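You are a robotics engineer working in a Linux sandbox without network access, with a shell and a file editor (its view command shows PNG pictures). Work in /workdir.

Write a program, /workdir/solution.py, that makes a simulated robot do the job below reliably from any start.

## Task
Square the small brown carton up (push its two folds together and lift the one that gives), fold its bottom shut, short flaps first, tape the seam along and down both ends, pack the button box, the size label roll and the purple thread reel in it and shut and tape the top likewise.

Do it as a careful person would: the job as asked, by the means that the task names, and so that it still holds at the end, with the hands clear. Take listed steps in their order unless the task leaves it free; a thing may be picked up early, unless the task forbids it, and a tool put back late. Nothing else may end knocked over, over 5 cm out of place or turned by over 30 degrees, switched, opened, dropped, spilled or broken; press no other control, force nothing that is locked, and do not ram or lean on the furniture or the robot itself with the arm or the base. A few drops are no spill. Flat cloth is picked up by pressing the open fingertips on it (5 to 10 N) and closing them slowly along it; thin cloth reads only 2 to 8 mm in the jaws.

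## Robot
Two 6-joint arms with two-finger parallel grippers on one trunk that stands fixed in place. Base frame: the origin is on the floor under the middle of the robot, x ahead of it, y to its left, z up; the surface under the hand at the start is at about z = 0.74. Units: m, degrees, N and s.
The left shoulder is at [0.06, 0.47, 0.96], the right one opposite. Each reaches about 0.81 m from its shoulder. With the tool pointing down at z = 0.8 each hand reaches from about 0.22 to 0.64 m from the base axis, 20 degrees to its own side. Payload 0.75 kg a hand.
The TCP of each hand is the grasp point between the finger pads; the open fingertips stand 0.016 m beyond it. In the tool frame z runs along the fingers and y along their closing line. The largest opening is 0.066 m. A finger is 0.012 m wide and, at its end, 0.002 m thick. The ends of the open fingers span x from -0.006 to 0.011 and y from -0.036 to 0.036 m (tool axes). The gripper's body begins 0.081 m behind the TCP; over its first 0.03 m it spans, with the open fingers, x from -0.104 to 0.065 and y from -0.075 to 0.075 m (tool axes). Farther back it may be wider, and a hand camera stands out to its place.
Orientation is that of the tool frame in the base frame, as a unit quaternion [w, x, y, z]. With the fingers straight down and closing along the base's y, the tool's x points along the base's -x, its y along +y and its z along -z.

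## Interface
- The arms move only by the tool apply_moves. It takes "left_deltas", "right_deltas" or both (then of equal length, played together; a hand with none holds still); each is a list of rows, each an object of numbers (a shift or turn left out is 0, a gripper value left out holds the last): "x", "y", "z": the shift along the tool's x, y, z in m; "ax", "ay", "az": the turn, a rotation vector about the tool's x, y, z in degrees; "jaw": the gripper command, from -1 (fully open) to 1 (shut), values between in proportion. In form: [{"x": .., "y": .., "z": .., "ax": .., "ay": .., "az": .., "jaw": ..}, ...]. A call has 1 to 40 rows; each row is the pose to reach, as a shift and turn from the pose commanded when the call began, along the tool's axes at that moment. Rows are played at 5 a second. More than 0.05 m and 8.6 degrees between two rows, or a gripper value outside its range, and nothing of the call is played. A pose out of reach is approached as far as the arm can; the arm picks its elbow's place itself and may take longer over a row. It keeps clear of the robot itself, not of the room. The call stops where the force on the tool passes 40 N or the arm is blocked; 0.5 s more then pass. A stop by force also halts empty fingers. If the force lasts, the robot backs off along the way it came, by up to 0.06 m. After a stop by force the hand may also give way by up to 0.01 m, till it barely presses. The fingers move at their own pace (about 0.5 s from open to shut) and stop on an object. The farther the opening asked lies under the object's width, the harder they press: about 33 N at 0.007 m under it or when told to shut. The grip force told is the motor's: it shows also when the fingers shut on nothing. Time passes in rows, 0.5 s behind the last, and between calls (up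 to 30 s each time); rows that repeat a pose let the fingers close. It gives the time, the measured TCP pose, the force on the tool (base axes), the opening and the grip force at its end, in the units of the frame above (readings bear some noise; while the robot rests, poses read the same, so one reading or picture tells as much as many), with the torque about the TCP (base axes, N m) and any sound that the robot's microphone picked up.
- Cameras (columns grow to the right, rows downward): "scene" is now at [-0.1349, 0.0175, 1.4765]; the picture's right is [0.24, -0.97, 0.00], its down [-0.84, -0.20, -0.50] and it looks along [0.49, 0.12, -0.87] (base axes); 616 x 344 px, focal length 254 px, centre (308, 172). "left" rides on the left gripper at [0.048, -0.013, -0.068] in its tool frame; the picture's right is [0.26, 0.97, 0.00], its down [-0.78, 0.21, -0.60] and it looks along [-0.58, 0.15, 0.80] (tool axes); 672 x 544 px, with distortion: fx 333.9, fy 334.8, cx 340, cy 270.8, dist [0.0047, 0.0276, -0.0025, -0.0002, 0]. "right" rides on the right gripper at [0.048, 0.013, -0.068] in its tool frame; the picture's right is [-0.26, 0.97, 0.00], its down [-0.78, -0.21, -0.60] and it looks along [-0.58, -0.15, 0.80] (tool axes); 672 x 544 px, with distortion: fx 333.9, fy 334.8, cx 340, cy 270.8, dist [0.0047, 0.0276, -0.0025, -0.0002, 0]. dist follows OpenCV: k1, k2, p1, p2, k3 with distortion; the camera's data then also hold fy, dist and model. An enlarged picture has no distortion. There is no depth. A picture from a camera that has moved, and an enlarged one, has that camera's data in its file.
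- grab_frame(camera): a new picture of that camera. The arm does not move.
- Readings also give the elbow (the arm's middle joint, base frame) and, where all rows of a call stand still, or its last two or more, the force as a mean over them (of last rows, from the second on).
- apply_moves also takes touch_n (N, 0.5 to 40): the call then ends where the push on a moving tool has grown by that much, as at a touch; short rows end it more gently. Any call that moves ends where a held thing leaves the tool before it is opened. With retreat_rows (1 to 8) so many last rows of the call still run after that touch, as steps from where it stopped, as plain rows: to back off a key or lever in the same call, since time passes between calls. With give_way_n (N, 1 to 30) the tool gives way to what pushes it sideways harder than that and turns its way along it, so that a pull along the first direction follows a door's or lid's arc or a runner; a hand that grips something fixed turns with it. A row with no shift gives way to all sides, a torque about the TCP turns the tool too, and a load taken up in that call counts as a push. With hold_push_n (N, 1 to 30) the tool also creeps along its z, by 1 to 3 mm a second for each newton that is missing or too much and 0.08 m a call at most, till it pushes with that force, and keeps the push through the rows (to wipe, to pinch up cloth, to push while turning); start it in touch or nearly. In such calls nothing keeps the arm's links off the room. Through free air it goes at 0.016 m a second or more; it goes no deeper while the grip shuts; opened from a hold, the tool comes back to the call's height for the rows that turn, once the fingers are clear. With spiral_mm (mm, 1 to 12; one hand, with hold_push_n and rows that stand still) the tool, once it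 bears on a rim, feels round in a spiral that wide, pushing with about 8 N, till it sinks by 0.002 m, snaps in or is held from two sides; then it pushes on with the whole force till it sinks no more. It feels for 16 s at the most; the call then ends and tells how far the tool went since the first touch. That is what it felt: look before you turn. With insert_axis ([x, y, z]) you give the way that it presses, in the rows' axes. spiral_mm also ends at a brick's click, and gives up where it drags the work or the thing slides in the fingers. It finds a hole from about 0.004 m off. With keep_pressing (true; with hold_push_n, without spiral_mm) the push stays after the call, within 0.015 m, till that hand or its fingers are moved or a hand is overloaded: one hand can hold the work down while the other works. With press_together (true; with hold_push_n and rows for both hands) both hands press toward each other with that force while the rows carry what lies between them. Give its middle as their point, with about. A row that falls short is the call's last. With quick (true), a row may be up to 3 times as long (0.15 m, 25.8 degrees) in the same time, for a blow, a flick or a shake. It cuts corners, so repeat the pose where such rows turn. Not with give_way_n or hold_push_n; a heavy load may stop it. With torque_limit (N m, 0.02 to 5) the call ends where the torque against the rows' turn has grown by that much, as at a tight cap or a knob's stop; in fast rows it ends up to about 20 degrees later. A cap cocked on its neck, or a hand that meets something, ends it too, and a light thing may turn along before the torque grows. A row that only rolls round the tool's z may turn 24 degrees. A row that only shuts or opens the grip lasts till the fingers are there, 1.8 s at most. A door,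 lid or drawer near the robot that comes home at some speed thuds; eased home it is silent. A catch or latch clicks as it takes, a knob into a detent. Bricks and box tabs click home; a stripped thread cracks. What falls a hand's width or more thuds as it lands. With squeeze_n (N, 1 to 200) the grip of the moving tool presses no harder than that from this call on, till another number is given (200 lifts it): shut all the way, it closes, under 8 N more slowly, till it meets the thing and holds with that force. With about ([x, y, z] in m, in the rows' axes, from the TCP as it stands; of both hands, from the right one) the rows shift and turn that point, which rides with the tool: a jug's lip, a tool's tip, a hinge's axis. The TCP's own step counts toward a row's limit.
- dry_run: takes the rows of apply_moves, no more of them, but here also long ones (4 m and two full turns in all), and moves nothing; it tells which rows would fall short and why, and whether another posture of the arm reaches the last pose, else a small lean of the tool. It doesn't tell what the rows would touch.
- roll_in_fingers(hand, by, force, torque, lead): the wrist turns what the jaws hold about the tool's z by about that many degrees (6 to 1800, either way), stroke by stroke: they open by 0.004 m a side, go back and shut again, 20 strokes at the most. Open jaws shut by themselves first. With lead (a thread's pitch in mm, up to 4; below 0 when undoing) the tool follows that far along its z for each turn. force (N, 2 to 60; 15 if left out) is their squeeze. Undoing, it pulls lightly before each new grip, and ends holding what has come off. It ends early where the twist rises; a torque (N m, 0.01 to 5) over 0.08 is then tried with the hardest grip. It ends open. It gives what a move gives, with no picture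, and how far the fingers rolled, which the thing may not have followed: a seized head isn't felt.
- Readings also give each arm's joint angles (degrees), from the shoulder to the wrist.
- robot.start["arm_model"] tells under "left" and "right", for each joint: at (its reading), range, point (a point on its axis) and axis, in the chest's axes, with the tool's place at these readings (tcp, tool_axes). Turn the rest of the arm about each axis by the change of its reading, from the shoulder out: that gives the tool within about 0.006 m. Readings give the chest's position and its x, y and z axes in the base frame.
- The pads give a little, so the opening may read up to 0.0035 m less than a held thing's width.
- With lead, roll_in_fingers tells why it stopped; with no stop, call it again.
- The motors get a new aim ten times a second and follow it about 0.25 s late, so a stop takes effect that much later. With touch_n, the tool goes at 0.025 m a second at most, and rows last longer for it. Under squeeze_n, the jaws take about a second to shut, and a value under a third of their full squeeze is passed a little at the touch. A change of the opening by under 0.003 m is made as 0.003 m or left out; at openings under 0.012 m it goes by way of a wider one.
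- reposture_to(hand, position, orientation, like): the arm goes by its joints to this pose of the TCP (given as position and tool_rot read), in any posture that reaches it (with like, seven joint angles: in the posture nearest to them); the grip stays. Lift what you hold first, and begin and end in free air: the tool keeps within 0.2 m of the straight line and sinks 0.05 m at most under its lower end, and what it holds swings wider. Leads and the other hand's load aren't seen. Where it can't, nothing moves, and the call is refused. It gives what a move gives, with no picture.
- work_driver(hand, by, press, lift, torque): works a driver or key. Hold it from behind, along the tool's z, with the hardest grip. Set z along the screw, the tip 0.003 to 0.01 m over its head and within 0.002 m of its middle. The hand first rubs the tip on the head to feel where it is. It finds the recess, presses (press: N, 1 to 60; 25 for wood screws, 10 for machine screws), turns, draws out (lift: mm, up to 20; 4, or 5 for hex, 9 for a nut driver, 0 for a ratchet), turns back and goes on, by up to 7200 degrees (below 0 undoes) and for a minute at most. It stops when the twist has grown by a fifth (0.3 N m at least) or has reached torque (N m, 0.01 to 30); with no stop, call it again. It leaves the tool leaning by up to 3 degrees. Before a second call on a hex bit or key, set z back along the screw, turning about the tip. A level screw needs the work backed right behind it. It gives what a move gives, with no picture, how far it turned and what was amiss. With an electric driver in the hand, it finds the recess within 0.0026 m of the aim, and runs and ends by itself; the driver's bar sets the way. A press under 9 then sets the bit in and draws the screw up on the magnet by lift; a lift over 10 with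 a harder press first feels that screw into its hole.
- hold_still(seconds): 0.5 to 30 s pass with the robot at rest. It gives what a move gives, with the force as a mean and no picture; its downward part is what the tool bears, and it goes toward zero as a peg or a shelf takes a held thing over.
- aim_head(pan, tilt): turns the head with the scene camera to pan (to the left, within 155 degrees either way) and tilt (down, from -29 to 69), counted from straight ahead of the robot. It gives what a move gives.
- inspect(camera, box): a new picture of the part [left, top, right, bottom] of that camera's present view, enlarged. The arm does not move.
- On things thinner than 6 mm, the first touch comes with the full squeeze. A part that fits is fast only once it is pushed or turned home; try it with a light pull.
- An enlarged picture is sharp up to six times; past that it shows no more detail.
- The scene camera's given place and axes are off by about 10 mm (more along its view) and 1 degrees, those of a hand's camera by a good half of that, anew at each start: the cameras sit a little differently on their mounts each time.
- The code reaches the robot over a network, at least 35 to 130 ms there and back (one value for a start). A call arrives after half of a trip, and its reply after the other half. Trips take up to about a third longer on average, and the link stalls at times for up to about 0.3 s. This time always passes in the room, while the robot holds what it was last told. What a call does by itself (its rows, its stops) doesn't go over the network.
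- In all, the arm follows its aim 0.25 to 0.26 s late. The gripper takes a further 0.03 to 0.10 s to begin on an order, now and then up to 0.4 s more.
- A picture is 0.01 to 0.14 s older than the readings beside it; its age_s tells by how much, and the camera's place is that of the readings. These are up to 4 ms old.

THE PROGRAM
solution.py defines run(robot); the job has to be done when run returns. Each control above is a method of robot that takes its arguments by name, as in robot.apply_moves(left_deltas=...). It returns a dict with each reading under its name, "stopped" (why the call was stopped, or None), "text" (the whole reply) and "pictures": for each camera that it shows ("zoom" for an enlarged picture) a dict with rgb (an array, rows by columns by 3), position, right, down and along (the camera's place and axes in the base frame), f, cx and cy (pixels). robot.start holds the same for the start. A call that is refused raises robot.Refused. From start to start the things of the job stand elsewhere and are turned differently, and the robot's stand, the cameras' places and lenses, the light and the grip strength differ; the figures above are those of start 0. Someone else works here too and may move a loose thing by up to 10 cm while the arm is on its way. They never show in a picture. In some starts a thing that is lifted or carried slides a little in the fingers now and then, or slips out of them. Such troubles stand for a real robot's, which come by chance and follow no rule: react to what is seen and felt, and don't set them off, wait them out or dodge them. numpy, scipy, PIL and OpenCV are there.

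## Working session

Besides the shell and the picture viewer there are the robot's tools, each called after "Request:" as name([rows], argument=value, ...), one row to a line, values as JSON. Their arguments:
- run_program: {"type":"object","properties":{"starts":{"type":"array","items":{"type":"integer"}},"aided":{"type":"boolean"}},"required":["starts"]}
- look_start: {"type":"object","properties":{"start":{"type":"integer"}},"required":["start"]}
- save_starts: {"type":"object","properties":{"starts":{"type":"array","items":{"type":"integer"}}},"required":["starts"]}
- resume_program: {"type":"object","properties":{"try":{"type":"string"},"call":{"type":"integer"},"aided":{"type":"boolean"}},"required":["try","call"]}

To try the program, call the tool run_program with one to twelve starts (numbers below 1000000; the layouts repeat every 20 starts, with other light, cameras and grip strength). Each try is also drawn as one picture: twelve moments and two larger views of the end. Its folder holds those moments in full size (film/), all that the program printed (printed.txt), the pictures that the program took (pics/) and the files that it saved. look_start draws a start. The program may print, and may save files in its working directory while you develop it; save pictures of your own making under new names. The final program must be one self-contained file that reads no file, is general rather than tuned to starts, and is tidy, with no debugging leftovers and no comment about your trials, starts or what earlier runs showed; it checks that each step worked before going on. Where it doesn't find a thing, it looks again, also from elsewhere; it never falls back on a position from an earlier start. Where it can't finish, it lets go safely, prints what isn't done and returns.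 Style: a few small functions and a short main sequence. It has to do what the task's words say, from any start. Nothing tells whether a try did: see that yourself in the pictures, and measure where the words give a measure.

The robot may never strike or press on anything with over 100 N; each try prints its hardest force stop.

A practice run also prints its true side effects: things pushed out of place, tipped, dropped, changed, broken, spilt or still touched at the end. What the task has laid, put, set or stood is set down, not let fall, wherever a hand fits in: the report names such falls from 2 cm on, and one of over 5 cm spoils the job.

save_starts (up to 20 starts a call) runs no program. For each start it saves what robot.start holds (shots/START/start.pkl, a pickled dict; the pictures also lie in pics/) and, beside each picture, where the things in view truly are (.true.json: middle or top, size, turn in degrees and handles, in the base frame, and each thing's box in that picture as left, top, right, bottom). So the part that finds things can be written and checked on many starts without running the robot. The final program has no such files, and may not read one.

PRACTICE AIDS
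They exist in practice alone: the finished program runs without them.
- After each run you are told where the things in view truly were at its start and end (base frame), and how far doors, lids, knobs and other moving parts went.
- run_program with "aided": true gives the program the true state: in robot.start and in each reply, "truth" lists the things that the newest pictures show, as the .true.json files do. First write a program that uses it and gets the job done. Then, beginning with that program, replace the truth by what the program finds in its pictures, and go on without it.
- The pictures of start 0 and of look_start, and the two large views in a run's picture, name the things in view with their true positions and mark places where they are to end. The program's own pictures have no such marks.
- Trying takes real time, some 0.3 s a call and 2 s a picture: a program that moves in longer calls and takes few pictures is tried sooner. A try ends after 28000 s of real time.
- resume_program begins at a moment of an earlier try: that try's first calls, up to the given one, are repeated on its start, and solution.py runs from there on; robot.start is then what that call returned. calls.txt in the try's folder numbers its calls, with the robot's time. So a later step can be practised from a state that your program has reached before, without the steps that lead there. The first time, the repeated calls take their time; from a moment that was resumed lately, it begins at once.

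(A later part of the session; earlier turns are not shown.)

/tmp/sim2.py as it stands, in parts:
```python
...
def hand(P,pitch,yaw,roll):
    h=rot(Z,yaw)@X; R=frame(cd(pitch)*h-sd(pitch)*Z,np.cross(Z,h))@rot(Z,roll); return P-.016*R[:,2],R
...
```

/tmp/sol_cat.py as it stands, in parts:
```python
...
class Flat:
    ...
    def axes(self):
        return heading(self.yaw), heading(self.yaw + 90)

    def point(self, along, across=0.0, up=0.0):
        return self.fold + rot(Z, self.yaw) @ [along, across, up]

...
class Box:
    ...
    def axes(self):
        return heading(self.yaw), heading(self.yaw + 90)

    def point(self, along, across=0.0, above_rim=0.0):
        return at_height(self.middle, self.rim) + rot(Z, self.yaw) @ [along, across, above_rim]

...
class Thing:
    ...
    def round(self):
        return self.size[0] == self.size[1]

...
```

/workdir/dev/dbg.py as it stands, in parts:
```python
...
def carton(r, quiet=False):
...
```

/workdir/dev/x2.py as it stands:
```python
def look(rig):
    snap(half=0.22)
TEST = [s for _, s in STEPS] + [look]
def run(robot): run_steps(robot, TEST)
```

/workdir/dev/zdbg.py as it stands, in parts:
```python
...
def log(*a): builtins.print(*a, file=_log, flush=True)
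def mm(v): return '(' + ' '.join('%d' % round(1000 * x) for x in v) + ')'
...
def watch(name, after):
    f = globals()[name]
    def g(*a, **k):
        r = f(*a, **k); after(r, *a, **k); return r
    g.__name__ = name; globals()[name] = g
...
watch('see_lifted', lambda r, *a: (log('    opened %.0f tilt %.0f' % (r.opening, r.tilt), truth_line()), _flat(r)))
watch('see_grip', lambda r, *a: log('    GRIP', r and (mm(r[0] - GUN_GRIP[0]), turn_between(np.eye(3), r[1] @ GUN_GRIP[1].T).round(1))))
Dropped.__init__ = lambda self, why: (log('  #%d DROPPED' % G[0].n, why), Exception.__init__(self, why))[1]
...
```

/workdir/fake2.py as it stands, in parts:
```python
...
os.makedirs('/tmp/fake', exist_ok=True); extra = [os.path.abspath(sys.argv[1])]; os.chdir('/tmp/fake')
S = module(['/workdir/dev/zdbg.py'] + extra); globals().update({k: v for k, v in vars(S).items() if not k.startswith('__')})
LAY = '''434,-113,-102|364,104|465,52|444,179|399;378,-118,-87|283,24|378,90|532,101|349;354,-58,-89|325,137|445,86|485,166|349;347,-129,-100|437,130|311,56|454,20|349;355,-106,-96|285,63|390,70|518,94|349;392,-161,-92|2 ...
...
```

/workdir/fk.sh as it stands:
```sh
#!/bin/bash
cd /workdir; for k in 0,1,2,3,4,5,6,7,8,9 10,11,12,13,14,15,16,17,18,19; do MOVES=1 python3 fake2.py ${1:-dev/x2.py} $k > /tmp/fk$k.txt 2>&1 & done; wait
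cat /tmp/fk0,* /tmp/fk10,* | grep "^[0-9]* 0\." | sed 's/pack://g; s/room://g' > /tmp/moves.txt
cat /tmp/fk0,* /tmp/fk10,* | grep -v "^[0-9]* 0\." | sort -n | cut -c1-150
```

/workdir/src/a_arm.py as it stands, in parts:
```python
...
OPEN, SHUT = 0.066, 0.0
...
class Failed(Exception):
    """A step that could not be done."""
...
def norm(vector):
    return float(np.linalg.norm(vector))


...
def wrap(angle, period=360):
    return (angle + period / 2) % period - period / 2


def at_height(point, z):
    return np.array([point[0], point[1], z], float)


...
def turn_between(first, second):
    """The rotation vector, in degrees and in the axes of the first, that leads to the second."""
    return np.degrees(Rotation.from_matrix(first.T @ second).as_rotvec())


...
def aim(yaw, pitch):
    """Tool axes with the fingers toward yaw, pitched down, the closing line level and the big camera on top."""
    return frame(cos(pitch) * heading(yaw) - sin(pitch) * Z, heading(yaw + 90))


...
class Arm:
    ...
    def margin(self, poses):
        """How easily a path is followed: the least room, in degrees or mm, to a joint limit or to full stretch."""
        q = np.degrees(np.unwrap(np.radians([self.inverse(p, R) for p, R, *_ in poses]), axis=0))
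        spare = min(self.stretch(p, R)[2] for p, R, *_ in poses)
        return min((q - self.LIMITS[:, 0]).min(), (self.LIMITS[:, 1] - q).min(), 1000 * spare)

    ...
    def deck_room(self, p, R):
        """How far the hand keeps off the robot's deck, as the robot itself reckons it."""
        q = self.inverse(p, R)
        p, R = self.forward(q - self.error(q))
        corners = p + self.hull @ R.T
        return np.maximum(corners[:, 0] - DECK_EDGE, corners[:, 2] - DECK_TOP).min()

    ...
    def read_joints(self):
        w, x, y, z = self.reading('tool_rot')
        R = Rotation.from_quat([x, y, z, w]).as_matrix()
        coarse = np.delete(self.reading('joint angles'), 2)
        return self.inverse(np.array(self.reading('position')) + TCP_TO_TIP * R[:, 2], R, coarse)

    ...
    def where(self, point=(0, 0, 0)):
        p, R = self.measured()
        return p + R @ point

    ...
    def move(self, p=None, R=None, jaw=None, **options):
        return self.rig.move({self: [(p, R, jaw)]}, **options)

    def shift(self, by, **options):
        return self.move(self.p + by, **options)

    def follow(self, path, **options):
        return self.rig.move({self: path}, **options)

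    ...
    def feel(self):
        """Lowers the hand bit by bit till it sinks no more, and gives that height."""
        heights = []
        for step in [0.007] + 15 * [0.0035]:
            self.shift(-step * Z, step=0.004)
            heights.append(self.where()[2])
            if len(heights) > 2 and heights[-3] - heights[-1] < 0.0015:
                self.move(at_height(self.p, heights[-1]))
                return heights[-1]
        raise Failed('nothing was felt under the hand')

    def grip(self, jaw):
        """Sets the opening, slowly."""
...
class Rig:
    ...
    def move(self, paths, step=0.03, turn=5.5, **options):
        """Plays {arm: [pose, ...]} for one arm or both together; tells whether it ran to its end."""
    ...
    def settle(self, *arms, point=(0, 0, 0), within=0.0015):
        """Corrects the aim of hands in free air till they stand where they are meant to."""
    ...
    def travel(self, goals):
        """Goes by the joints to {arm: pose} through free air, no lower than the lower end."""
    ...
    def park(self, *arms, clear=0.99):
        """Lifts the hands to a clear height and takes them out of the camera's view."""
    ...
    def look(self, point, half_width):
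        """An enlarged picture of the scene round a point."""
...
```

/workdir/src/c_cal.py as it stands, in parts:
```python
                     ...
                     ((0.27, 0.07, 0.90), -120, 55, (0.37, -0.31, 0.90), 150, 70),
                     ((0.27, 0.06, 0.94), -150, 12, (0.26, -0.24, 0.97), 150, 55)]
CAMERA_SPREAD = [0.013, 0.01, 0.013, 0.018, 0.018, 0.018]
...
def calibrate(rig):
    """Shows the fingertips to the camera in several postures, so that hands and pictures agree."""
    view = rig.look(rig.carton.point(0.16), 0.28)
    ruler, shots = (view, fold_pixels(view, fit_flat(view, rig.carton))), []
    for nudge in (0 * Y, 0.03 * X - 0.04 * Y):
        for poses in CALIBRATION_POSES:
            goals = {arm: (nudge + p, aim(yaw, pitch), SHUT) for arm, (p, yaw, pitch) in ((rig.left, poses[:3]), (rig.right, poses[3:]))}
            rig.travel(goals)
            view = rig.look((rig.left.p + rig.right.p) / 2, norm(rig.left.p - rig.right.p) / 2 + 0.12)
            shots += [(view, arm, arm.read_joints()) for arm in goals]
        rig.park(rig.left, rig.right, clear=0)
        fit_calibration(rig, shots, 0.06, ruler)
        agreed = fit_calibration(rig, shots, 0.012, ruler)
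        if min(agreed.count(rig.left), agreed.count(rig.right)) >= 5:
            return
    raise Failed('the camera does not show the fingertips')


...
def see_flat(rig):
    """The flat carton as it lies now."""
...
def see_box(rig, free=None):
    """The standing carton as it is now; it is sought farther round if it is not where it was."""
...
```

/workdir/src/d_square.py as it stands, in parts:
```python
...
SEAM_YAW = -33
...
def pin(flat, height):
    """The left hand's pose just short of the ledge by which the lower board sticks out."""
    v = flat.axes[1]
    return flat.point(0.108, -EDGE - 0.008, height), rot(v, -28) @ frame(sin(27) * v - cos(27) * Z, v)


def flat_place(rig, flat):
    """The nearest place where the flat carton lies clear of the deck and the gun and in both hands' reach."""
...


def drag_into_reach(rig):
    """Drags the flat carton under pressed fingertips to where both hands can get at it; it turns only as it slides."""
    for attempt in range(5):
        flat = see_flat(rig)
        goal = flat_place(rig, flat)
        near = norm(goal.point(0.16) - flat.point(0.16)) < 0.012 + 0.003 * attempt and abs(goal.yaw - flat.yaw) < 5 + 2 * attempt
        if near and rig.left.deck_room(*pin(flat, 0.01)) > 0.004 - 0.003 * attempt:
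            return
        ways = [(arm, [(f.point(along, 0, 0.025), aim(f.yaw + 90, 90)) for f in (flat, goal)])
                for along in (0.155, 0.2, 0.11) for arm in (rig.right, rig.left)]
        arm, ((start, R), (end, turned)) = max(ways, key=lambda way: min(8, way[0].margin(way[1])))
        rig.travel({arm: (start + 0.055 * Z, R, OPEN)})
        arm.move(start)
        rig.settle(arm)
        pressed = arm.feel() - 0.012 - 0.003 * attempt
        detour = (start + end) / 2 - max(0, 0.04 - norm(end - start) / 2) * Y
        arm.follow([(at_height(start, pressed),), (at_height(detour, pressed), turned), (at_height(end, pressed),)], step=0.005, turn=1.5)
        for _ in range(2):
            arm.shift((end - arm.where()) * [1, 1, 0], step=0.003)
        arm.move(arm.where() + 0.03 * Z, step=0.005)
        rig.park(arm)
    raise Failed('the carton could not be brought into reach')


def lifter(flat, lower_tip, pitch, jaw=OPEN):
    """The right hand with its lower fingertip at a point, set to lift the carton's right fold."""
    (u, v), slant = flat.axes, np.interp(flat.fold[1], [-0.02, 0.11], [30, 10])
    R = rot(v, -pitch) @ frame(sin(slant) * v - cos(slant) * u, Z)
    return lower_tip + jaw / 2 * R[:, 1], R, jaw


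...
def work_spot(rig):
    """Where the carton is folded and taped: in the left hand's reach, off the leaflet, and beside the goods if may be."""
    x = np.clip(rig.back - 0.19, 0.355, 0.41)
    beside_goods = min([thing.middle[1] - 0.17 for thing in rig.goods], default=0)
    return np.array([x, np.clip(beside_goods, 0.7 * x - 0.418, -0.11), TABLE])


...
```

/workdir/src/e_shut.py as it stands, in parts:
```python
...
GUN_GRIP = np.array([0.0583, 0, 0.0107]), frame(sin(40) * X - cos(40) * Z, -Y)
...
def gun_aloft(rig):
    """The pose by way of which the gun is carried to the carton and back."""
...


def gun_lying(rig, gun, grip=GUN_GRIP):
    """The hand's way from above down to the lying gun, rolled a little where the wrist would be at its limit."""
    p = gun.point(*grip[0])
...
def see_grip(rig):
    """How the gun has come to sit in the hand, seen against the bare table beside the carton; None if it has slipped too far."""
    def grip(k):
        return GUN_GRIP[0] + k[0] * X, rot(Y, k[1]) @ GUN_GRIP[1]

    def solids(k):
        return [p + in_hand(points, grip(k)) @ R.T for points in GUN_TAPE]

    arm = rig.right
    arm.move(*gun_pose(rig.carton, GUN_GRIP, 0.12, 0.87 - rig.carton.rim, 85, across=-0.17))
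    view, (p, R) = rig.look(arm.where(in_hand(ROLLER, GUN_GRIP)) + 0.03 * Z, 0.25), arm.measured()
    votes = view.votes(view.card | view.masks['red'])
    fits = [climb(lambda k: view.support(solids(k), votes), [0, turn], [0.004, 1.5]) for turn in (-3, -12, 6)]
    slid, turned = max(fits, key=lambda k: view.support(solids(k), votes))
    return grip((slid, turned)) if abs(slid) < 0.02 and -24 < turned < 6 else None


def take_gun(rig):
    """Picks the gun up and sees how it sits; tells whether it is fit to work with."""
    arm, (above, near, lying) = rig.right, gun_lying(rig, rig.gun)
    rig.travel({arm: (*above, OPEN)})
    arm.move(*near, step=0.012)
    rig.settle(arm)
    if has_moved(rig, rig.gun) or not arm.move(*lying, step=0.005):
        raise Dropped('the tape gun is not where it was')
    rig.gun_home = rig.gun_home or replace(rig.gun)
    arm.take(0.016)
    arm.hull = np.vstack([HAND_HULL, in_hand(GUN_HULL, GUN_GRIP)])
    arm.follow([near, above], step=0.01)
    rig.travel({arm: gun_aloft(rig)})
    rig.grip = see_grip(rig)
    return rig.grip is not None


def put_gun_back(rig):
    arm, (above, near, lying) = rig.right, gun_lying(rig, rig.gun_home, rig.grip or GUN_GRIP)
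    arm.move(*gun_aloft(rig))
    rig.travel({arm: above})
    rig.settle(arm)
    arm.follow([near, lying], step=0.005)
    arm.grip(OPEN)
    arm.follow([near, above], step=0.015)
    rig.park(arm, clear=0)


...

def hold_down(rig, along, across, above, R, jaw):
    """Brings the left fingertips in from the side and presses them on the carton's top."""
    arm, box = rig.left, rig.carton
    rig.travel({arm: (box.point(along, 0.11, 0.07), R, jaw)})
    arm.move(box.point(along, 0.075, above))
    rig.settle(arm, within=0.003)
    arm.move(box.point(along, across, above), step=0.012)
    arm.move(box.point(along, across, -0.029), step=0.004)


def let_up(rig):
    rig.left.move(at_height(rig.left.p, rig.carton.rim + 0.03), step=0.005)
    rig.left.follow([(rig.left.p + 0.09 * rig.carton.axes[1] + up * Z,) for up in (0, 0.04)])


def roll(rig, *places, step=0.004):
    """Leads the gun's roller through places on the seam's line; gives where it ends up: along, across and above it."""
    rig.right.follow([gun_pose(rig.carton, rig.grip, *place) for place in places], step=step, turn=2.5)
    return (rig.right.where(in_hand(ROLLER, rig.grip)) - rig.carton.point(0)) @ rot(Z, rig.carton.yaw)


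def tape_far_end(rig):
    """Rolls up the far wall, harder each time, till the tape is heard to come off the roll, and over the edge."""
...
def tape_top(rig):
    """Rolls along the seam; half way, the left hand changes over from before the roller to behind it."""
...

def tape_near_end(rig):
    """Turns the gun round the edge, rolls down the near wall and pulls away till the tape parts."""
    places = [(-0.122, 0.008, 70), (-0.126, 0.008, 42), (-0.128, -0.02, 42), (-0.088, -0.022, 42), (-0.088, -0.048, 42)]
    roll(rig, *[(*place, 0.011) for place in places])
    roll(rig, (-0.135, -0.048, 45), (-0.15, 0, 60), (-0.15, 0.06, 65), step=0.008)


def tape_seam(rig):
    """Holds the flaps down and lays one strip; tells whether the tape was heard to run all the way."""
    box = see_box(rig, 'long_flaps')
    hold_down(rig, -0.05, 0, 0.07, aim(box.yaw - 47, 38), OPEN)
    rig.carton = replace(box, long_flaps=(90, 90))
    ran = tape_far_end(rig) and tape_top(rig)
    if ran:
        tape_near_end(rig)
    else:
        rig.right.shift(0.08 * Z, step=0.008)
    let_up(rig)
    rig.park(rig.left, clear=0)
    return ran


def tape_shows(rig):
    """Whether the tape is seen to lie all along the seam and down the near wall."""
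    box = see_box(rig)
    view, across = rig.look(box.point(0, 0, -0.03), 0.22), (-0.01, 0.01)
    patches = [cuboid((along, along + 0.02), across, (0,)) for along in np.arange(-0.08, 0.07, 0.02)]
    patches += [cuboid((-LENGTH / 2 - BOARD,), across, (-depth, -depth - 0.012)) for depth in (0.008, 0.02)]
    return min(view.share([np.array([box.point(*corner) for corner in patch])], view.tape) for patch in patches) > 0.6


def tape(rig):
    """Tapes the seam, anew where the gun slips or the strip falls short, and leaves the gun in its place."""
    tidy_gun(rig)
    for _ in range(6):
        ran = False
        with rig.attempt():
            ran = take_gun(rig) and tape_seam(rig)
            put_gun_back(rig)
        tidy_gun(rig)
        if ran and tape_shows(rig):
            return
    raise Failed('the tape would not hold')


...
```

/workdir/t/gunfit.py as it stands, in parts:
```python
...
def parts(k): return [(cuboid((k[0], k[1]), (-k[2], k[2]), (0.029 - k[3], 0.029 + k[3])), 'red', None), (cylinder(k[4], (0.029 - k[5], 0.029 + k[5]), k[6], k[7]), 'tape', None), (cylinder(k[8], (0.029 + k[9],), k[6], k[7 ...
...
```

View /tmp/m.png

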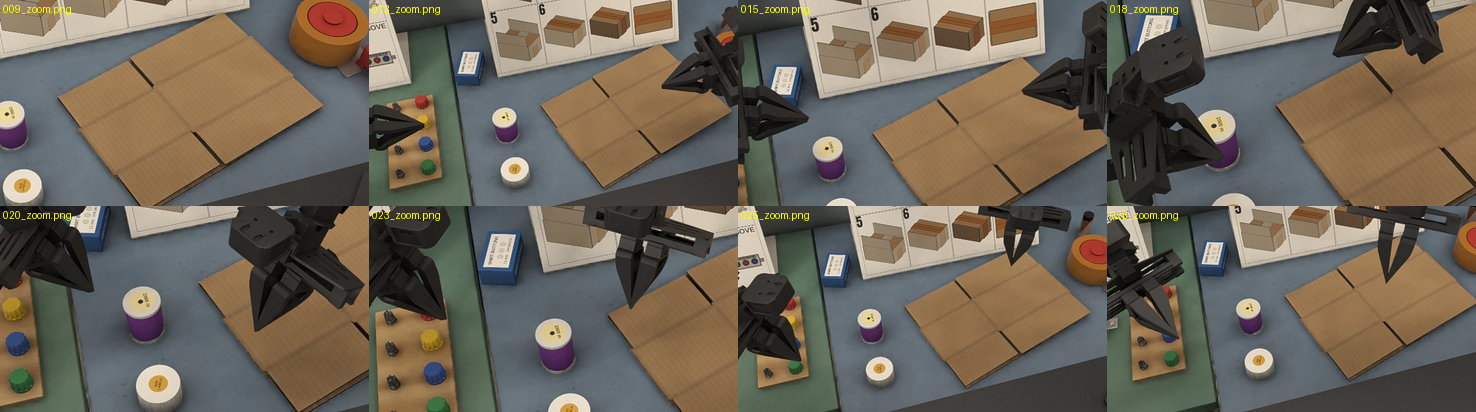

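```bash
cd /workdir && python3 - <<'E'
def sub(p, old, new):
    s=open(p).read(); assert old in s, (p, old); open(p,'w').write(s.replace(old,new))
def between(p, a, b, new):
    s=open(p).read(); i=s.index(a); j=s.index(b, i); open(p,'w').write(s[:i]+new+s[j:])
p='src/c_cal.py'
sub(p,"((0.27, 0.06, 0.94), -150, 12, (0.26, -0.24, 0.97), 150, 55)]","((0.27, 0.06, 0.94), -150, 12, (0.26, -0.24, 0.97), 150, 55),\n                     ((0.43, 0.22, 0.86), -70, 50, (0.47, -0.43, 0.87), 60, 50),\n                     ((0.38, 0.34, 0.88), -80, 55, (0.42, -0.58, 0.86), 65, 55)]")
sub(p,"""            view = rig.look((rig.left.p + rig.right.p) / 2, norm(rig.left.p - rig.right.p) / 2 + 0.12)
            shots += [(view, arm, arm.read_joints()) for arm in goals]
""","""            shots += [(rig.look(arm.p, 0.24), arm, arm.read_joints()) for arm in goals]
""")
sub(p,"agreed.count(rig.right)) >= 5","agreed.count(rig.right)) >= 6")
p='src/d_square.py'
between(p,"def drag_into_reach(rig):","def lifter(",'''def drag(rig, ways, press):
    """Leads something under pressed fingertips along the easiest way, (arm, [first pose, last pose]); it turns only as it slides."""
    arm, ((start, R), (end, turned)) = max(ways, key=lambda way: min(8, way[0].margin(way[1])))
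    rig.travel({arm: (start + 0.055 * Z, R, OPEN)})
    arm.move(start)
    rig.settle(arm)
    pressed = arm.feel() - press
    detour = (start + end) / 2 - max(0, 0.04 - norm(end - start) / 2) * Y
    arm.follow([(at_height(start, pressed),), (at_height(detour, pressed), turned), (at_height(end, pressed),)], step=0.005, turn=1.5)
    for _ in range(2):
        arm.shift((end - arm.where()) * [1, 1, 0], step=0.003)
    arm.move(at_height(arm.where(), start[2] + 0.015), step=0.005)
    rig.park(arm)


def drag_into_reach(rig):
    """Drags the flat carton to where both hands can get at it."""
    for attempt in range(5):
        flat = see_flat(rig)
        goal = flat_place(rig, flat)
        near = norm(goal.point(0.16) - flat.point(0.16)) < 0.012 + 0.003 * attempt and abs(goal.yaw - flat.yaw) < 5 + 2 * attempt
        if near and rig.left.deck_room(*pin(flat, 0.01)) > 0.004 - 0.003 * attempt:
            return
        drag(rig, [(arm, [(f.point(along, 0, 0.025), aim(f.yaw + 90, 90)) for f in (flat, goal)])
                   for along in (0.155, 0.2, 0.11) for arm in (rig.right, rig.left)], 0.012 + 0.003 * attempt)
    raise Failed('the carton could not be brought into reach')


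''')
sub(p,"np.clip(rig.back - 0.19, 0.355, 0.41)","np.clip(rig.back - 0.19, 0.34, 0.41)")
sub(p,"0.7 * x - 0.418","0.7 * x - 0.408")
sub('src/a_arm.py',"[0.007] + 15 * [0.0035]","[0.007] + 24 * [0.0035]")
p='src/e_shut.py'
between(p,"def hold_down(","def let_up(",'''def slide_home(rig):
    """Drags the folded carton back to its place if it has strayed."""
    for attempt in range(3):
        box = see_box(rig, 'long_flaps')
        home = replace(box, middle=rig.spot, yaw=box.yaw + wrap(SEAM_YAW - box.yaw, 180))
        rig.carton = replace(box, yaw=box.yaw + SEAM_YAW - home.yaw)
        if norm(box.middle - home.middle) < 0.02 + 0.005 * attempt and abs(box.yaw - home.yaw) < 7 + 2 * attempt:
            return
        drag(rig, [(rig.right, [(b.point(0, 0, 0.05), aim(b.yaw + turn, 90)) for b in (box, home)]) for turn in (0, 180)], 0.01)
        rig.carton = home
    raise Failed('the carton could not be put straight')


def hold_down(rig, along, across, above, R, jaw, beyond=0.0):
    """Brings the left fingertips in from the side, a little beyond their place, and presses; tells whether the top is shut."""
    arm, box = rig.left, rig.carton
    rig.travel({arm: (box.point(along, 0.11, 0.07), R, jaw)})
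    arm.move(box.point(along, 0.075, above))
    rig.settle(arm, within=0.003)
    arm.move(box.point(along, across - beyond, above), step=0.012)
    arm.follow([(box.point(along, across - beyond, 0.02),), (box.point(along, across, -0.029),)], step=0.004)
    return arm.where()[2] < box.rim + 0.02


def hold_shut(rig):
    """Presses both long flaps down with the open left hand."""
    for beyond in (0.012, 0.022, 0.003):
        box = see_box(rig, 'long_flaps')
        if hold_down(rig, -0.05, 0, 0.07, aim(box.yaw - 47, 38), OPEN, beyond):
            rig.carton = replace(box, long_flaps=(90, 90))
            return True
        let_up(rig)
    return False


''')
between(p,"def let_up(","def roll(",'''def let_up(rig):
    arm = rig.left
    arm.move(at_height(arm.p, max(arm.where()[2], rig.carton.rim) + 0.022), step=0.005)
    arm.follow([(arm.p + 0.09 * rig.carton.axes[1] + up * Z,) for up in (0, 0.04)])


''')
between(p,"def tape_near_end(","def tape_shows(",'''def tape_near_end(rig):
    """Turns the gun round the edge, well clear of it, rolls down the near wall and pulls away till the tape parts."""
    slant, pressed = (42, 0.011), -0.088
    lag = roll(rig, (-0.122, 0.008, 70, 0.011), (-0.132, 0.008, *slant))[0] + 0.132
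    roll(rig, *[(-0.132 - max(0, lag), above, *slant) for above in (0.008, -0.024)])
    for above in (-0.024, -0.026, -0.035, -0.048):
        pressed = min(-0.088, roll(rig, (pressed, above, *slant))[0]) + 0.022
    roll(rig, (-0.135, -0.048, 45), (-0.15, 0, 60), (-0.15, 0.06, 65), step=0.008)


def tape_seam(rig):
    """Holds the flaps down and lays one strip; tells whether the tape was heard to run all the way."""
    if not hold_shut(rig):
        return False
    ran = tape_far_end(rig) and tape_top(rig)
    if ran:
        tape_near_end(rig)
    else:
        rig.right.shift(0.08 * Z, step=0.008)
    let_up(rig)
    rig.park(rig.left, clear=0)
    return ran


''')
sub(p,"""    """ + '"""How the gun has come to sit in the hand, seen against the bare table beside the carton; None if it has slipped too far."""',
 """    """ + '"""Notes how the gun sits in the hand, seen against the bare table beside the carton; tells whether it is fit to work with."""')
sub(p,"    return grip((slid, turned)) if abs(slid) < 0.02 and -24 < turned < 6 else None\n","    rig.grip = grip((slid, turned))\n    return abs(slid) < 0.02 and -24 < turned < 6\n")
sub(p,"    rig.grip = see_grip(rig)\n    return rig.grip is not None\n","    return see_grip(rig)\n")
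sub(p,"""    arm, (above, near, lying) = rig.right, gun_lying(rig, rig.gun_home, rig.grip or GUN_GRIP)
""","""    rig.right.move(at_height(rig.right.p, max(rig.right.p[2], gun_aloft(rig)[0][2])))
    see_grip(rig)
    arm, (above, near, lying) = rig.right, gun_lying(rig, rig.gun_home, rig.grip)
""")
sub(p,"""        ran = False
        with rig.attempt():""","""        slide_home(rig)
        ran = False
        with rig.attempt():""")
p='dev/zdbg.py'
sub(p,"watch('see_grip', lambda r, *a: log('    GRIP', r and (mm(r[0] - GUN_GRIP[0]), turn_between(np.eye(3), r[1] @ GUN_GRIP[1].T).round(1))))",
"watch('see_grip', lambda r, rig: log('    GRIP', r, '%.0f %.0f' % (1000 * (rig.grip[0] - GUN_GRIP[0])[0], turn_between(np.eye(3), rig.grip[1] @ GUN_GRIP[1].T)[1])))\nwatch('hold_down', lambda r, *a: r or log('    HOLD failed'))\nwatch('drag', lambda r, *a: log('    drag'))")
E
grep -n "def put_gun_back" -A 14 src/e_shut.py; ./fk.sh
```

```text
160:def put_gun_back(rig):
161-    rig.right.move(at_height(rig.right.p, max(rig.right.p[2], gun_aloft(rig)[0][2])))
162-    see_grip(rig)
163-    arm, (above, near, lying) = rig.right, gun_lying(rig, rig.gun_home, rig.grip)
164-    arm.move(*gun_aloft(rig))
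165-    rig.travel({arm: above})
166-    rig.settle(arm)
167-    arm.follow([near, lying], step=0.005)
168-    arm.grip(OPEN)
169-    arm.follow([near, above], step=0.015)
170-    rig.park(arm, clear=0)
171-
172-
173-def sliding_paths(gun, home):
174-    """The ways in which a hand that holds the handle from above can slide the lying gun home."""
                                                                                                                                                      
                                                                                                                                                      
                                                          ~~~~^^^
                                                          ~~~~^^^
                            ~~~~~~~~~^^^^^
                            ~~~~~~~~~^^^^^
                      ~~~~~~~~^^^^^^^^^^^^^^^^^^^^^^^^^^^^^^
                      ~~~~~~~~^^^^^^^^^^^^^^^^^^^^^^^^^^^^^^
          ~~~~~~~~~~~~^^^^^
          ~~~~~~~~~~~~^^^^^
         ~~~~^^^^^
         ~~~~^^^^^
    R = np.column_stack([nose, np.cross(-v, nose), -v]) @ grip[1]
    R = np.column_stack([nose, np.cross(-v, nose), -v]) @ grip[1]
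    S.stands = lambda rig, e: (setattr(rig, 'carton', e), True)[1]; S.find_thing = lambda *a: True; S.tape_shows = lambda *a: True; S.roll_ = S.roll; 
    S.stands = lambda rig, e: (setattr(rig, 'carton', e), True)[1]; S.find_thing = lambda *a: True; S.tape_shows = lambda *a: True; S.roll_ = S.roll; 
    r = f(*a, **k); after(r, *a, **k); return r
    r = f(*a, **k); after(r, *a, **k); return r
    r = f(*a, **k); after(r, *a, **k); return r
    r = f(*a, **k); after(r, *a, **k); return r
    ran = take_gun(rig) and tape_seam(rig)
    ran = take_gun(rig) and tape_seam(rig)
    ran = tape_far_end(rig) and tape_top(rig)
    ran = tape_far_end(rig) and tape_top(rig)
    rig.right.follow([gun_pose(rig.carton, rig.grip, *place) for place in places], step=step, turn=2.5)
    rig.right.follow([gun_pose(rig.carton, rig.grip, *place) for place in places], step=step, turn=2.5)
    roll(rig, (0.135, 0.05, 90, -0.15), (0.135, 0.05, 101), (0.13, -0.055, 101, *square), step=0.015)
    roll(rig, (0.135, 0.05, 90, -0.15), (0.135, 0.05, 101), (0.13, -0.055, 101, *square), step=0.015)
    try: step(rig)
    try: step(rig)
    ~~~~^^^^^^^^^^^^^^^^^^^^^^^^^^^^^^^^^^^^^^^^^^^^^^^^^^^^^^^^^^^^^^^^^^^^^^^^^^^^^^^^^^^^^^^^^^^^^
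    ~~~~^^^^^^^^^^^^^^^^^^^^^^^^^^^^^^^^^^^^^^^^^^^^^^^^^^^^^^^^^^^^^^^^^^^^^^^^^^^^^^^^^^^^^^^^^^^^^
  File "/tmp/sol_cat.py", line 1189, in gun_pose
  File "/tmp/sol_cat.py", line 1189, in gun_pose
  File "/tmp/sol_cat.py", line 1324, in roll
  File "/tmp/sol_cat.py", line 1324, in roll
  File "/tmp/sol_cat.py", line 1332, in tape_far_end
  File "/tmp/sol_cat.py", line 1332, in tape_far_end
  File "/tmp/sol_cat.py", line 1370, in tape_seam
  File "/tmp/sol_cat.py", line 1370, in tape_seam
  File "/tmp/sol_cat.py", line 1396, in tape
  File "/tmp/sol_cat.py", line 1396, in tape
  File "/tmp/sol_cat.py", line 1691, in g
  File "/tmp/sol_cat.py", line 1691, in g
  File "/tmp/sol_cat.py", line 1691, in g
  File "/tmp/sol_cat.py", line 1691, in g
  File "/workdir/fake2.py", line 107, in <module>
  File "/workdir/fake2.py", line 107, in <module>
  File "/workdir/fake2.py", line 78, in <lambda>
  File "/workdir/fake2.py", line 78, in <lambda>
Traceback (most recent call last):
Traceback (most recent call last):
TypeError: 'NoneType' object is not subscriptable
TypeError: 'NoneType' object is not subscriptable
```

```bash
cd /workdir && ls && cat fk.sh && cat fake2.py && wc -l src/*.py
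```

```text
build.sh
dev
fake.py
fake2.py
fk.sh
fn.sh
heard.py
lg.sh
lib.py
ls.sh
mk.sh
mont.py
names.py
ortho.py
pics
runs
shots
sl.sh
solution.py
src
start0
t
tp.sh
tr.sh
trial.sh
trs.sh
zs.sh
#!/bin/bash
cd /workdir; for k in 0,1,2,3,4,5,6,7,8,9 10,11,12,13,14,15,16,17,18,19; do MOVES=1 python3 fake2.py ${1:-dev/x2.py} $k > /tmp/fk$k.txt 2>&1 & done; wait
cat /tmp/fk0,* /tmp/fk10,* | grep "^[0-9]* 0\." | sed 's/pack://g; s/room://g' > /tmp/moves.txt
cat /tmp/fk0,* /tmp/fk10,* | grep -v "^[0-9]* 0\." | sort -n | cut -c1-150
"""kinematic stand-in over all layouts: python3 fake2.py [dev/x.py] [layouts]; vision is replaced by what the program expects"""
import sys, os; sys.path.insert(0, '/workdir'); from lib import *
os.makedirs('/tmp/fake', exist_ok=True); extra = [os.path.abspath(sys.argv[1])]; os.chdir('/tmp/fake')
S = module(['/workdir/dev/zdbg.py'] + extra); globals().update({k: v for k, v in vars(S).items() if not k.startswith('__')})
LAY = '''434,-113,-102|364,104|465,52|444,179|399;378,-118,-87|283,24|378,90|532,101|349;354,-58,-89|325,137|445,86|485,166|349;347,-129,-100|437,130|311,56|454,20|349;355,-106,-96|285,63|390,70|518,94|349;392,-161,-92|299,-1|407,67|492,35|349;477,-115,-90|369,50|498,131|507,40|449;427,35,-90|323,178|447,230|593,256|399;353,-155,-84|515,116|369,71|497,21|349;392,-7,-91|338,154|476,189|550,195|399;377,-115,-90|303,113|464,99|543,99|349;477,-15,-90|450,182|542,146|683,195|449;387,-248,-98|328,20|367,-63|520,-57|399;361,-241,-73|572,3|294,-40|391,-43|349;404,-177,-103|343,44|458,54|453,-20|399;343,-106,-102|306,78|432,63|486,164|349;361,-126,-87|302,139|324,35|397,42|349;471,-98,-100|361,68|539,69|444,61|399;418,-84,-91|326,103|444,68|444,143|399;477,-15,-90|383,146|491,146|589,133|449'''.split(';')
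def truth_of(n):
    T = {}
    for f in glob.glob('/workdir/shots/%d/pics/*.true.json' % n): T.update({t['name']: t for t in json.load(open(f))['things']})
    return T
FIRST = [i for i, l in enumerate(source().split('\n')) if '-- squaring up' in l][0]
class Robot:
    class Refused(Exception): pass
    def __init__(s, n):
        s.start = pickle.load(open('/workdir/shots/%d/start.pkl' % n, 'rb')); s.s = dict(s.start); s.issues = {}; s.step = ''; s.t = 0
    def note(s, what, value):
        f = sys._getframe()
        names = []
        while f and (f.f_code.co_filename != '/tmp/sol_cat.py' or f.f_lineno < FIRST or f.f_code.co_name in ('_logged', '_traced', 'go', 'roll', 'push')):
            names.append(f.f_code.co_name); f = f.f_back
        k = (s.step, what + ('@%s%d' % ('P' if 'park' in names else 'T' if 'travel' in names else '', f.f_lineno) if f else '')); s.issues[k] = min(s.issues.get(k, 1e9), value)
    def reply(s): return dict(s.s, text='', stopped=None, clock=s.t, pictures={k: s.start['pictures']['scene'] for k in ('scene', 'zoom')})
    def put(s, a, p, R, jaw=None, like=None):
        h = a.name; tip = p + 0.016 * R[:, 2]; q0 = np.delete(like if like is not None else s.s[h + '_joint angles'], 2); q = a.inverse(tip, R, q0)
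        x, y, z, w = Rotation.from_matrix(R).as_quat()
        s.s[h + '_position'], s.s[h + '_tool_rot'], s.s[h + '_joint angles'] = list(p), [w, x, y, z], list(np.insert(q, 2, 0)); s.cmd[h] = p, R
        if jaw is not None: s.s[h + '_width'] = max(0.033 * (1 - jaw), s.held)
        m = np.minimum(q - [-180, -106, 0, -180, -107, -180], [180, 72, 180, 180, 128, 180] - q); H = h[0].upper()
        if m.min() < 3: s.note(H + ' q%d' % (m.argmin() + 1), m.min())
        if abs(q[4]) < 8: s.note(H + ' q5~0', abs(q[4]))
        if like is None and np.abs(q - q0).max() > 25: s.note(H + ' jump', -np.abs(q - q0).max())
        r = 1000 * a.stretch(a.p, a.R)[2]
        if r < 0: s.note(H + ' reach', r)
        P = tip + a.hull @ R.T; d = 1000 * np.maximum(P[:, 0] - 0.173, P[:, 2] - 0.843).min()
        if d < 3: s.note(H + ' deck', d)
        d = 1000 * ((s.rig.back - P[:, 0]) * 0.866 + (P[:, 2] - 0.74) * 0.5)[(P[:, 2] < 0.98) & (P[:, 1] > s.leaf[0])].min(initial=1)
        if d < 8: s.note(H + ' leaflet', d)
        L = np.vstack([cuboid((-.005, .005), (-.002 - a.jaw / 2, .002 + a.jaw / 2), (0,)), HAND_HULL[18:], cuboid((-.02, .02), (-.014 - a.jaw / 2, .014 + a.jaw / 2), (-0.04,))]); P = tip + L @ R.T
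        if P[4:, 2].min() < 0.745: s.note(H + ' table', 1000 * (P[4:, 2].min() - 0.74))
        g = s.rig.gun; b = s.rig.carton
        if isinstance(b, Box) and s.travelling:
            Q = (np.vstack([P, tip + a.hull[len(HAND_HULL):] @ R.T]) - b.point(0)) @ rot(Z, b.yaw); top = FLAP * max(cos(min(b.long_flaps)), cos(min(b.short_flaps)))
            d = 1000 * np.max([np.abs(Q[:, 0]) - 0.097, np.abs(Q[:, 1]) - 0.068, Q[:, 2] - top], 0).min()
            if d < 12 and b.angle > 60: s.note(H + ' BOX', d)
        for nm, c, rad, top in [(t.name[4:], t.middle, 0.042 if 'box' in t.name else 0.025, t.size[2]) for t in s.rig.goods] + ([('gun', g.point(0.128, 0.028), 0.051, 0.058)] + [('gun', g.point(k), 0.012, 0.047) for k in np.linspace(-0.05, 0.06, 8)]) * ('gun' not in s.step and 'tape' not in s.step):
            d = 1000 * np.maximum(np.hypot(*(P - c)[:, :2].T) - rad, P[:, 2] - 0.74 - top).min()
            if d < 6 and 'pack' not in s.step and 'room' not in s.step: s.note(H + ' ' + nm, d)
    def apply_moves(s, **kw):
        for a in (s.rig.left, s.rig.right):
            p0, R0 = s.cmd[a.name]; rows = kw.get(a.name + '_deltas', [])
            for r in rows:
                p, R = p0 + R0 @ [r[k] for k in 'xyz'], R0 @ Rotation.from_rotvec(np.radians([r['a' + k] for k in 'xyz'])).as_matrix()
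                if norm(p - s.cmd[a.name][0]) > 0.05 or norm(turn_between(R, s.cmd[a.name][1])) > 8.6: s.note('ROW too long', 0)
                s.put(a, p, R, r['jaw'])
            if rows: dt = 0.5 + 0.2 * len(rows)
        s.t += dt; return s.reply()
    def hold_still(s, seconds): s.t += seconds; return s.reply()
    def reposture_to(s, hand, position, orientation, like): s.put(getattr(s.rig, hand), np.array(position), Rotation.from_quat(np.roll(orientation, -1)).as_matrix(), like=like); return s.reply()
    def __getattr__(s, k): return lambda **kw: s.reply()
_tr = Rig.travel
def travel(self, *a, **k):
    self.robot.travelling = True; _tr(self, *a, **k); self.robot.travelling = False
Rig.travel = travel; Robot.travelling = False
Arm.FRICTION = Arm.FRICTION * 0; Arm.DROOP = Arm.DROOP * 0
n_seen = [0]
def _feel(self, depth=0):
    self.shift(-0.0145 * Z); return self.p[2]
Arm.feel = _feel
def fake_flat(rig):
    f = rig.carton; n_seen[0] += 1
    if n_seen[0] > 2: rig.carton = flat_place(rig, f)
    if os.environ.get('YAW'):
        c = rig.carton; yaw = float(os.environ['YAW']); rig.carton = Flat(c.point(0.16) - 0.16 * heading(yaw), yaw)
    return rig.carton
S.snap = lambda *a, **k: None; S.see_grip = lambda rig: (rig.right.move(*gun_pose(rig.carton, GUN_GRIP, 0.12, 0.87 - rig.carton.rim, 85, across=-0.17)), (GUN_GRIP[0], rot(Y, -float(os.environ.get('TURN', 12))) @ GUN_GRIP[1]))[1]; S.see_lifted = lambda rig, flat: replace(flat, opening=42, tilt=0)
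S.see_flat = fake_flat; S.see_box = lambda rig, *a, **k: rig.carton; S.locate = lambda *a, **k: None; S.fit_flat = lambda view, guess, **k: replace(guess, opening=42, tilt=0)
_v = {}
Rig.look = lambda self, *a: _v.setdefault(0, None) or _v.__setitem__(0, View(self.scene, self.camera_error, self.colour_gain)) or _v[0]
S.stands = lambda rig, e: (setattr(rig, 'carton', e), True)[1]; S.find_thing = lambda *a: True; S.tape_shows = lambda *a: True; S.roll_ = S.roll; S.roll = lambda rig, *a, **k: (S.roll_(rig, *a, **k), setattr(rig, 'heard', 'rip, rip'), np.array([0.106, 0, 0.012]))[2]
def fake_places(rig, thing, keep_clear):
    kx, ky = rig.robot.k; rad = 0.62 * thing.size[0]
    places = [replace(thing, middle=middle, yaw=60) for middle in cuboid(np.arange(0.29, 0.6, 0.015), np.arange(-0.05, 0.22, 0.015), (TABLE,))]
    return [q for q in places if q.gap(keep_clear) > 0.012 and max(0.25, kx - 0.17) + 0.055 < q.middle[0] < rig.back - rad and q.middle[1] < ky - 0.06 - rad and all(o.gap(q.middle[None]) > rad for o in rig.goods if o is not thing)]
def fp(rig, thing, keep):
    P = fake_places(rig, thing, keep)
    if 'room' in rig.robot.step:
        d = np.array([thing.gap(k[None]) for k in keep]); MOVES.append('[%s %s gap %d n%d]' % (thing.name[4], 'pin' if d.argmin() < len(HAND_HULL) else 'spot' if d.argmin() < len(HAND_HULL) + 72 else 'flat', 1000 * d.min(), len(P)))
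    return P
S.free_places = fp
_pu = S.pick_up; MOVES = []
def pick(rig, arm, thing, yaw, pitch):
    MOVES.append('%s:%s%s(%d,%d)y%d p%d e%d' % (rig.robot.step[-4:], arm.name[0], thing.name[4], *(1000 * thing.middle[:2]), wrap(yaw), pitch, ease(rig, arm, thing, yaw, pitch))); return _pu(rig, arm, thing, yaw, pitch)
S.pick_up = pick
if hasattr(S, 'fake_patch'): S.fake_patch(S)
ALL = {}
for n in [int(k) for k in sys.argv[2].split(',')] if len(sys.argv) > 2 else range(20):
    r = Robot(n); rig = r.rig = S.G[0] = Rig(r); rig.n = 0; r.cmd = {a.name: a.sent for a in (rig.left, rig.right)}; n_seen[0] = 0
    f = [np.array(eval(x + ',')) / 1000 for x in LAY[n].split('|')]; T = truth_of(n)
    rig.carton = Flat(at_height(f[0], TABLE) - 0.095 * heading(1000 * f[0][2]), 1000 * f[0][2]); rig.back = max(f[4][0] + 0.17, rig.carton.fold[0] + 0.112); pass
    rig.goods = [button_box(), reel(), label_roll()]; rig.gun = tape_gun(); g = T.get('red tape gun', {'handles': [[f[4][0] - 0.005, f[0][1] - 0.335]], 'yaw': (n * 7) % 25 - 8})
    for t, p, nm in zip(rig.goods, (f[1], f[3], f[2]), ('button box', 'purple thread reel', 'size label roll')): t.middle, t.yaw = at_height(p, TABLE), T.get(nm, {}).get('yaw', 0)
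    rig.gun.middle, rig.gun.yaw = at_height(g['handles'][0], TABLE), g['yaw']
    r.k = f[4][0], T.get('green thumb knob', {'centre': [0, 0.11 + 0.05 * round((f[0][1] + 0.215) / 0.05)]})['centre'][1]; MOVES.clear()
    r.leaf = [rig.gun.middle[1] + 0.14]; r.step = 'park'; r.held = 0; rig.park(rig.left, rig.right)
    for k, step in enumerate(S.TEST):
        if step.__name__ in ('survey', 'calibrate', 'find_everything'): continue
        r.step = '%d%s' % (k, step.__name__); r.held = 0.022 if 'gun' in r.step or 'tape' in r.step else 0.047 if 'pack' in r.step or 'room' in r.step else 0.005
        try: step(rig)
        except Failed as e: r.note('FAILED ' + str(e), 0)
    if os.environ.get('MOVES'): print(n, r.k[1], ' '.join(MOVES))
    for (st, w), v in r.issues.items(): ALL.setdefault((st, w.split('@')[0]), []).append((v, n, w.split('@')[-1]))
print('t=%d' % r.t)
for (st, w), L in sorted(ALL.items(), key=lambda x: int(''.join(c for c in x[0][0] if c.isdigit()) or 0)):
    if w.endswith('reach'): L = [x for x in L if x[2][0] != 'P']
    if L: print('%-20s %-14s %4.0f lay %d @%s | lays %s lines %s' % (st, w, *min(L), ','.join(map(str, sorted({x[1] for x in L}))), ','.join(sorted({x[2] for x in L}))))
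  391 src/a_arm.py
  325 src/b_see.py
  145 src/c_cal.py
  216 src/d_square.py
  351 src/e_shut.py
  149 src/f_goods.py
   33 src/z_main.py
 1610 total
```

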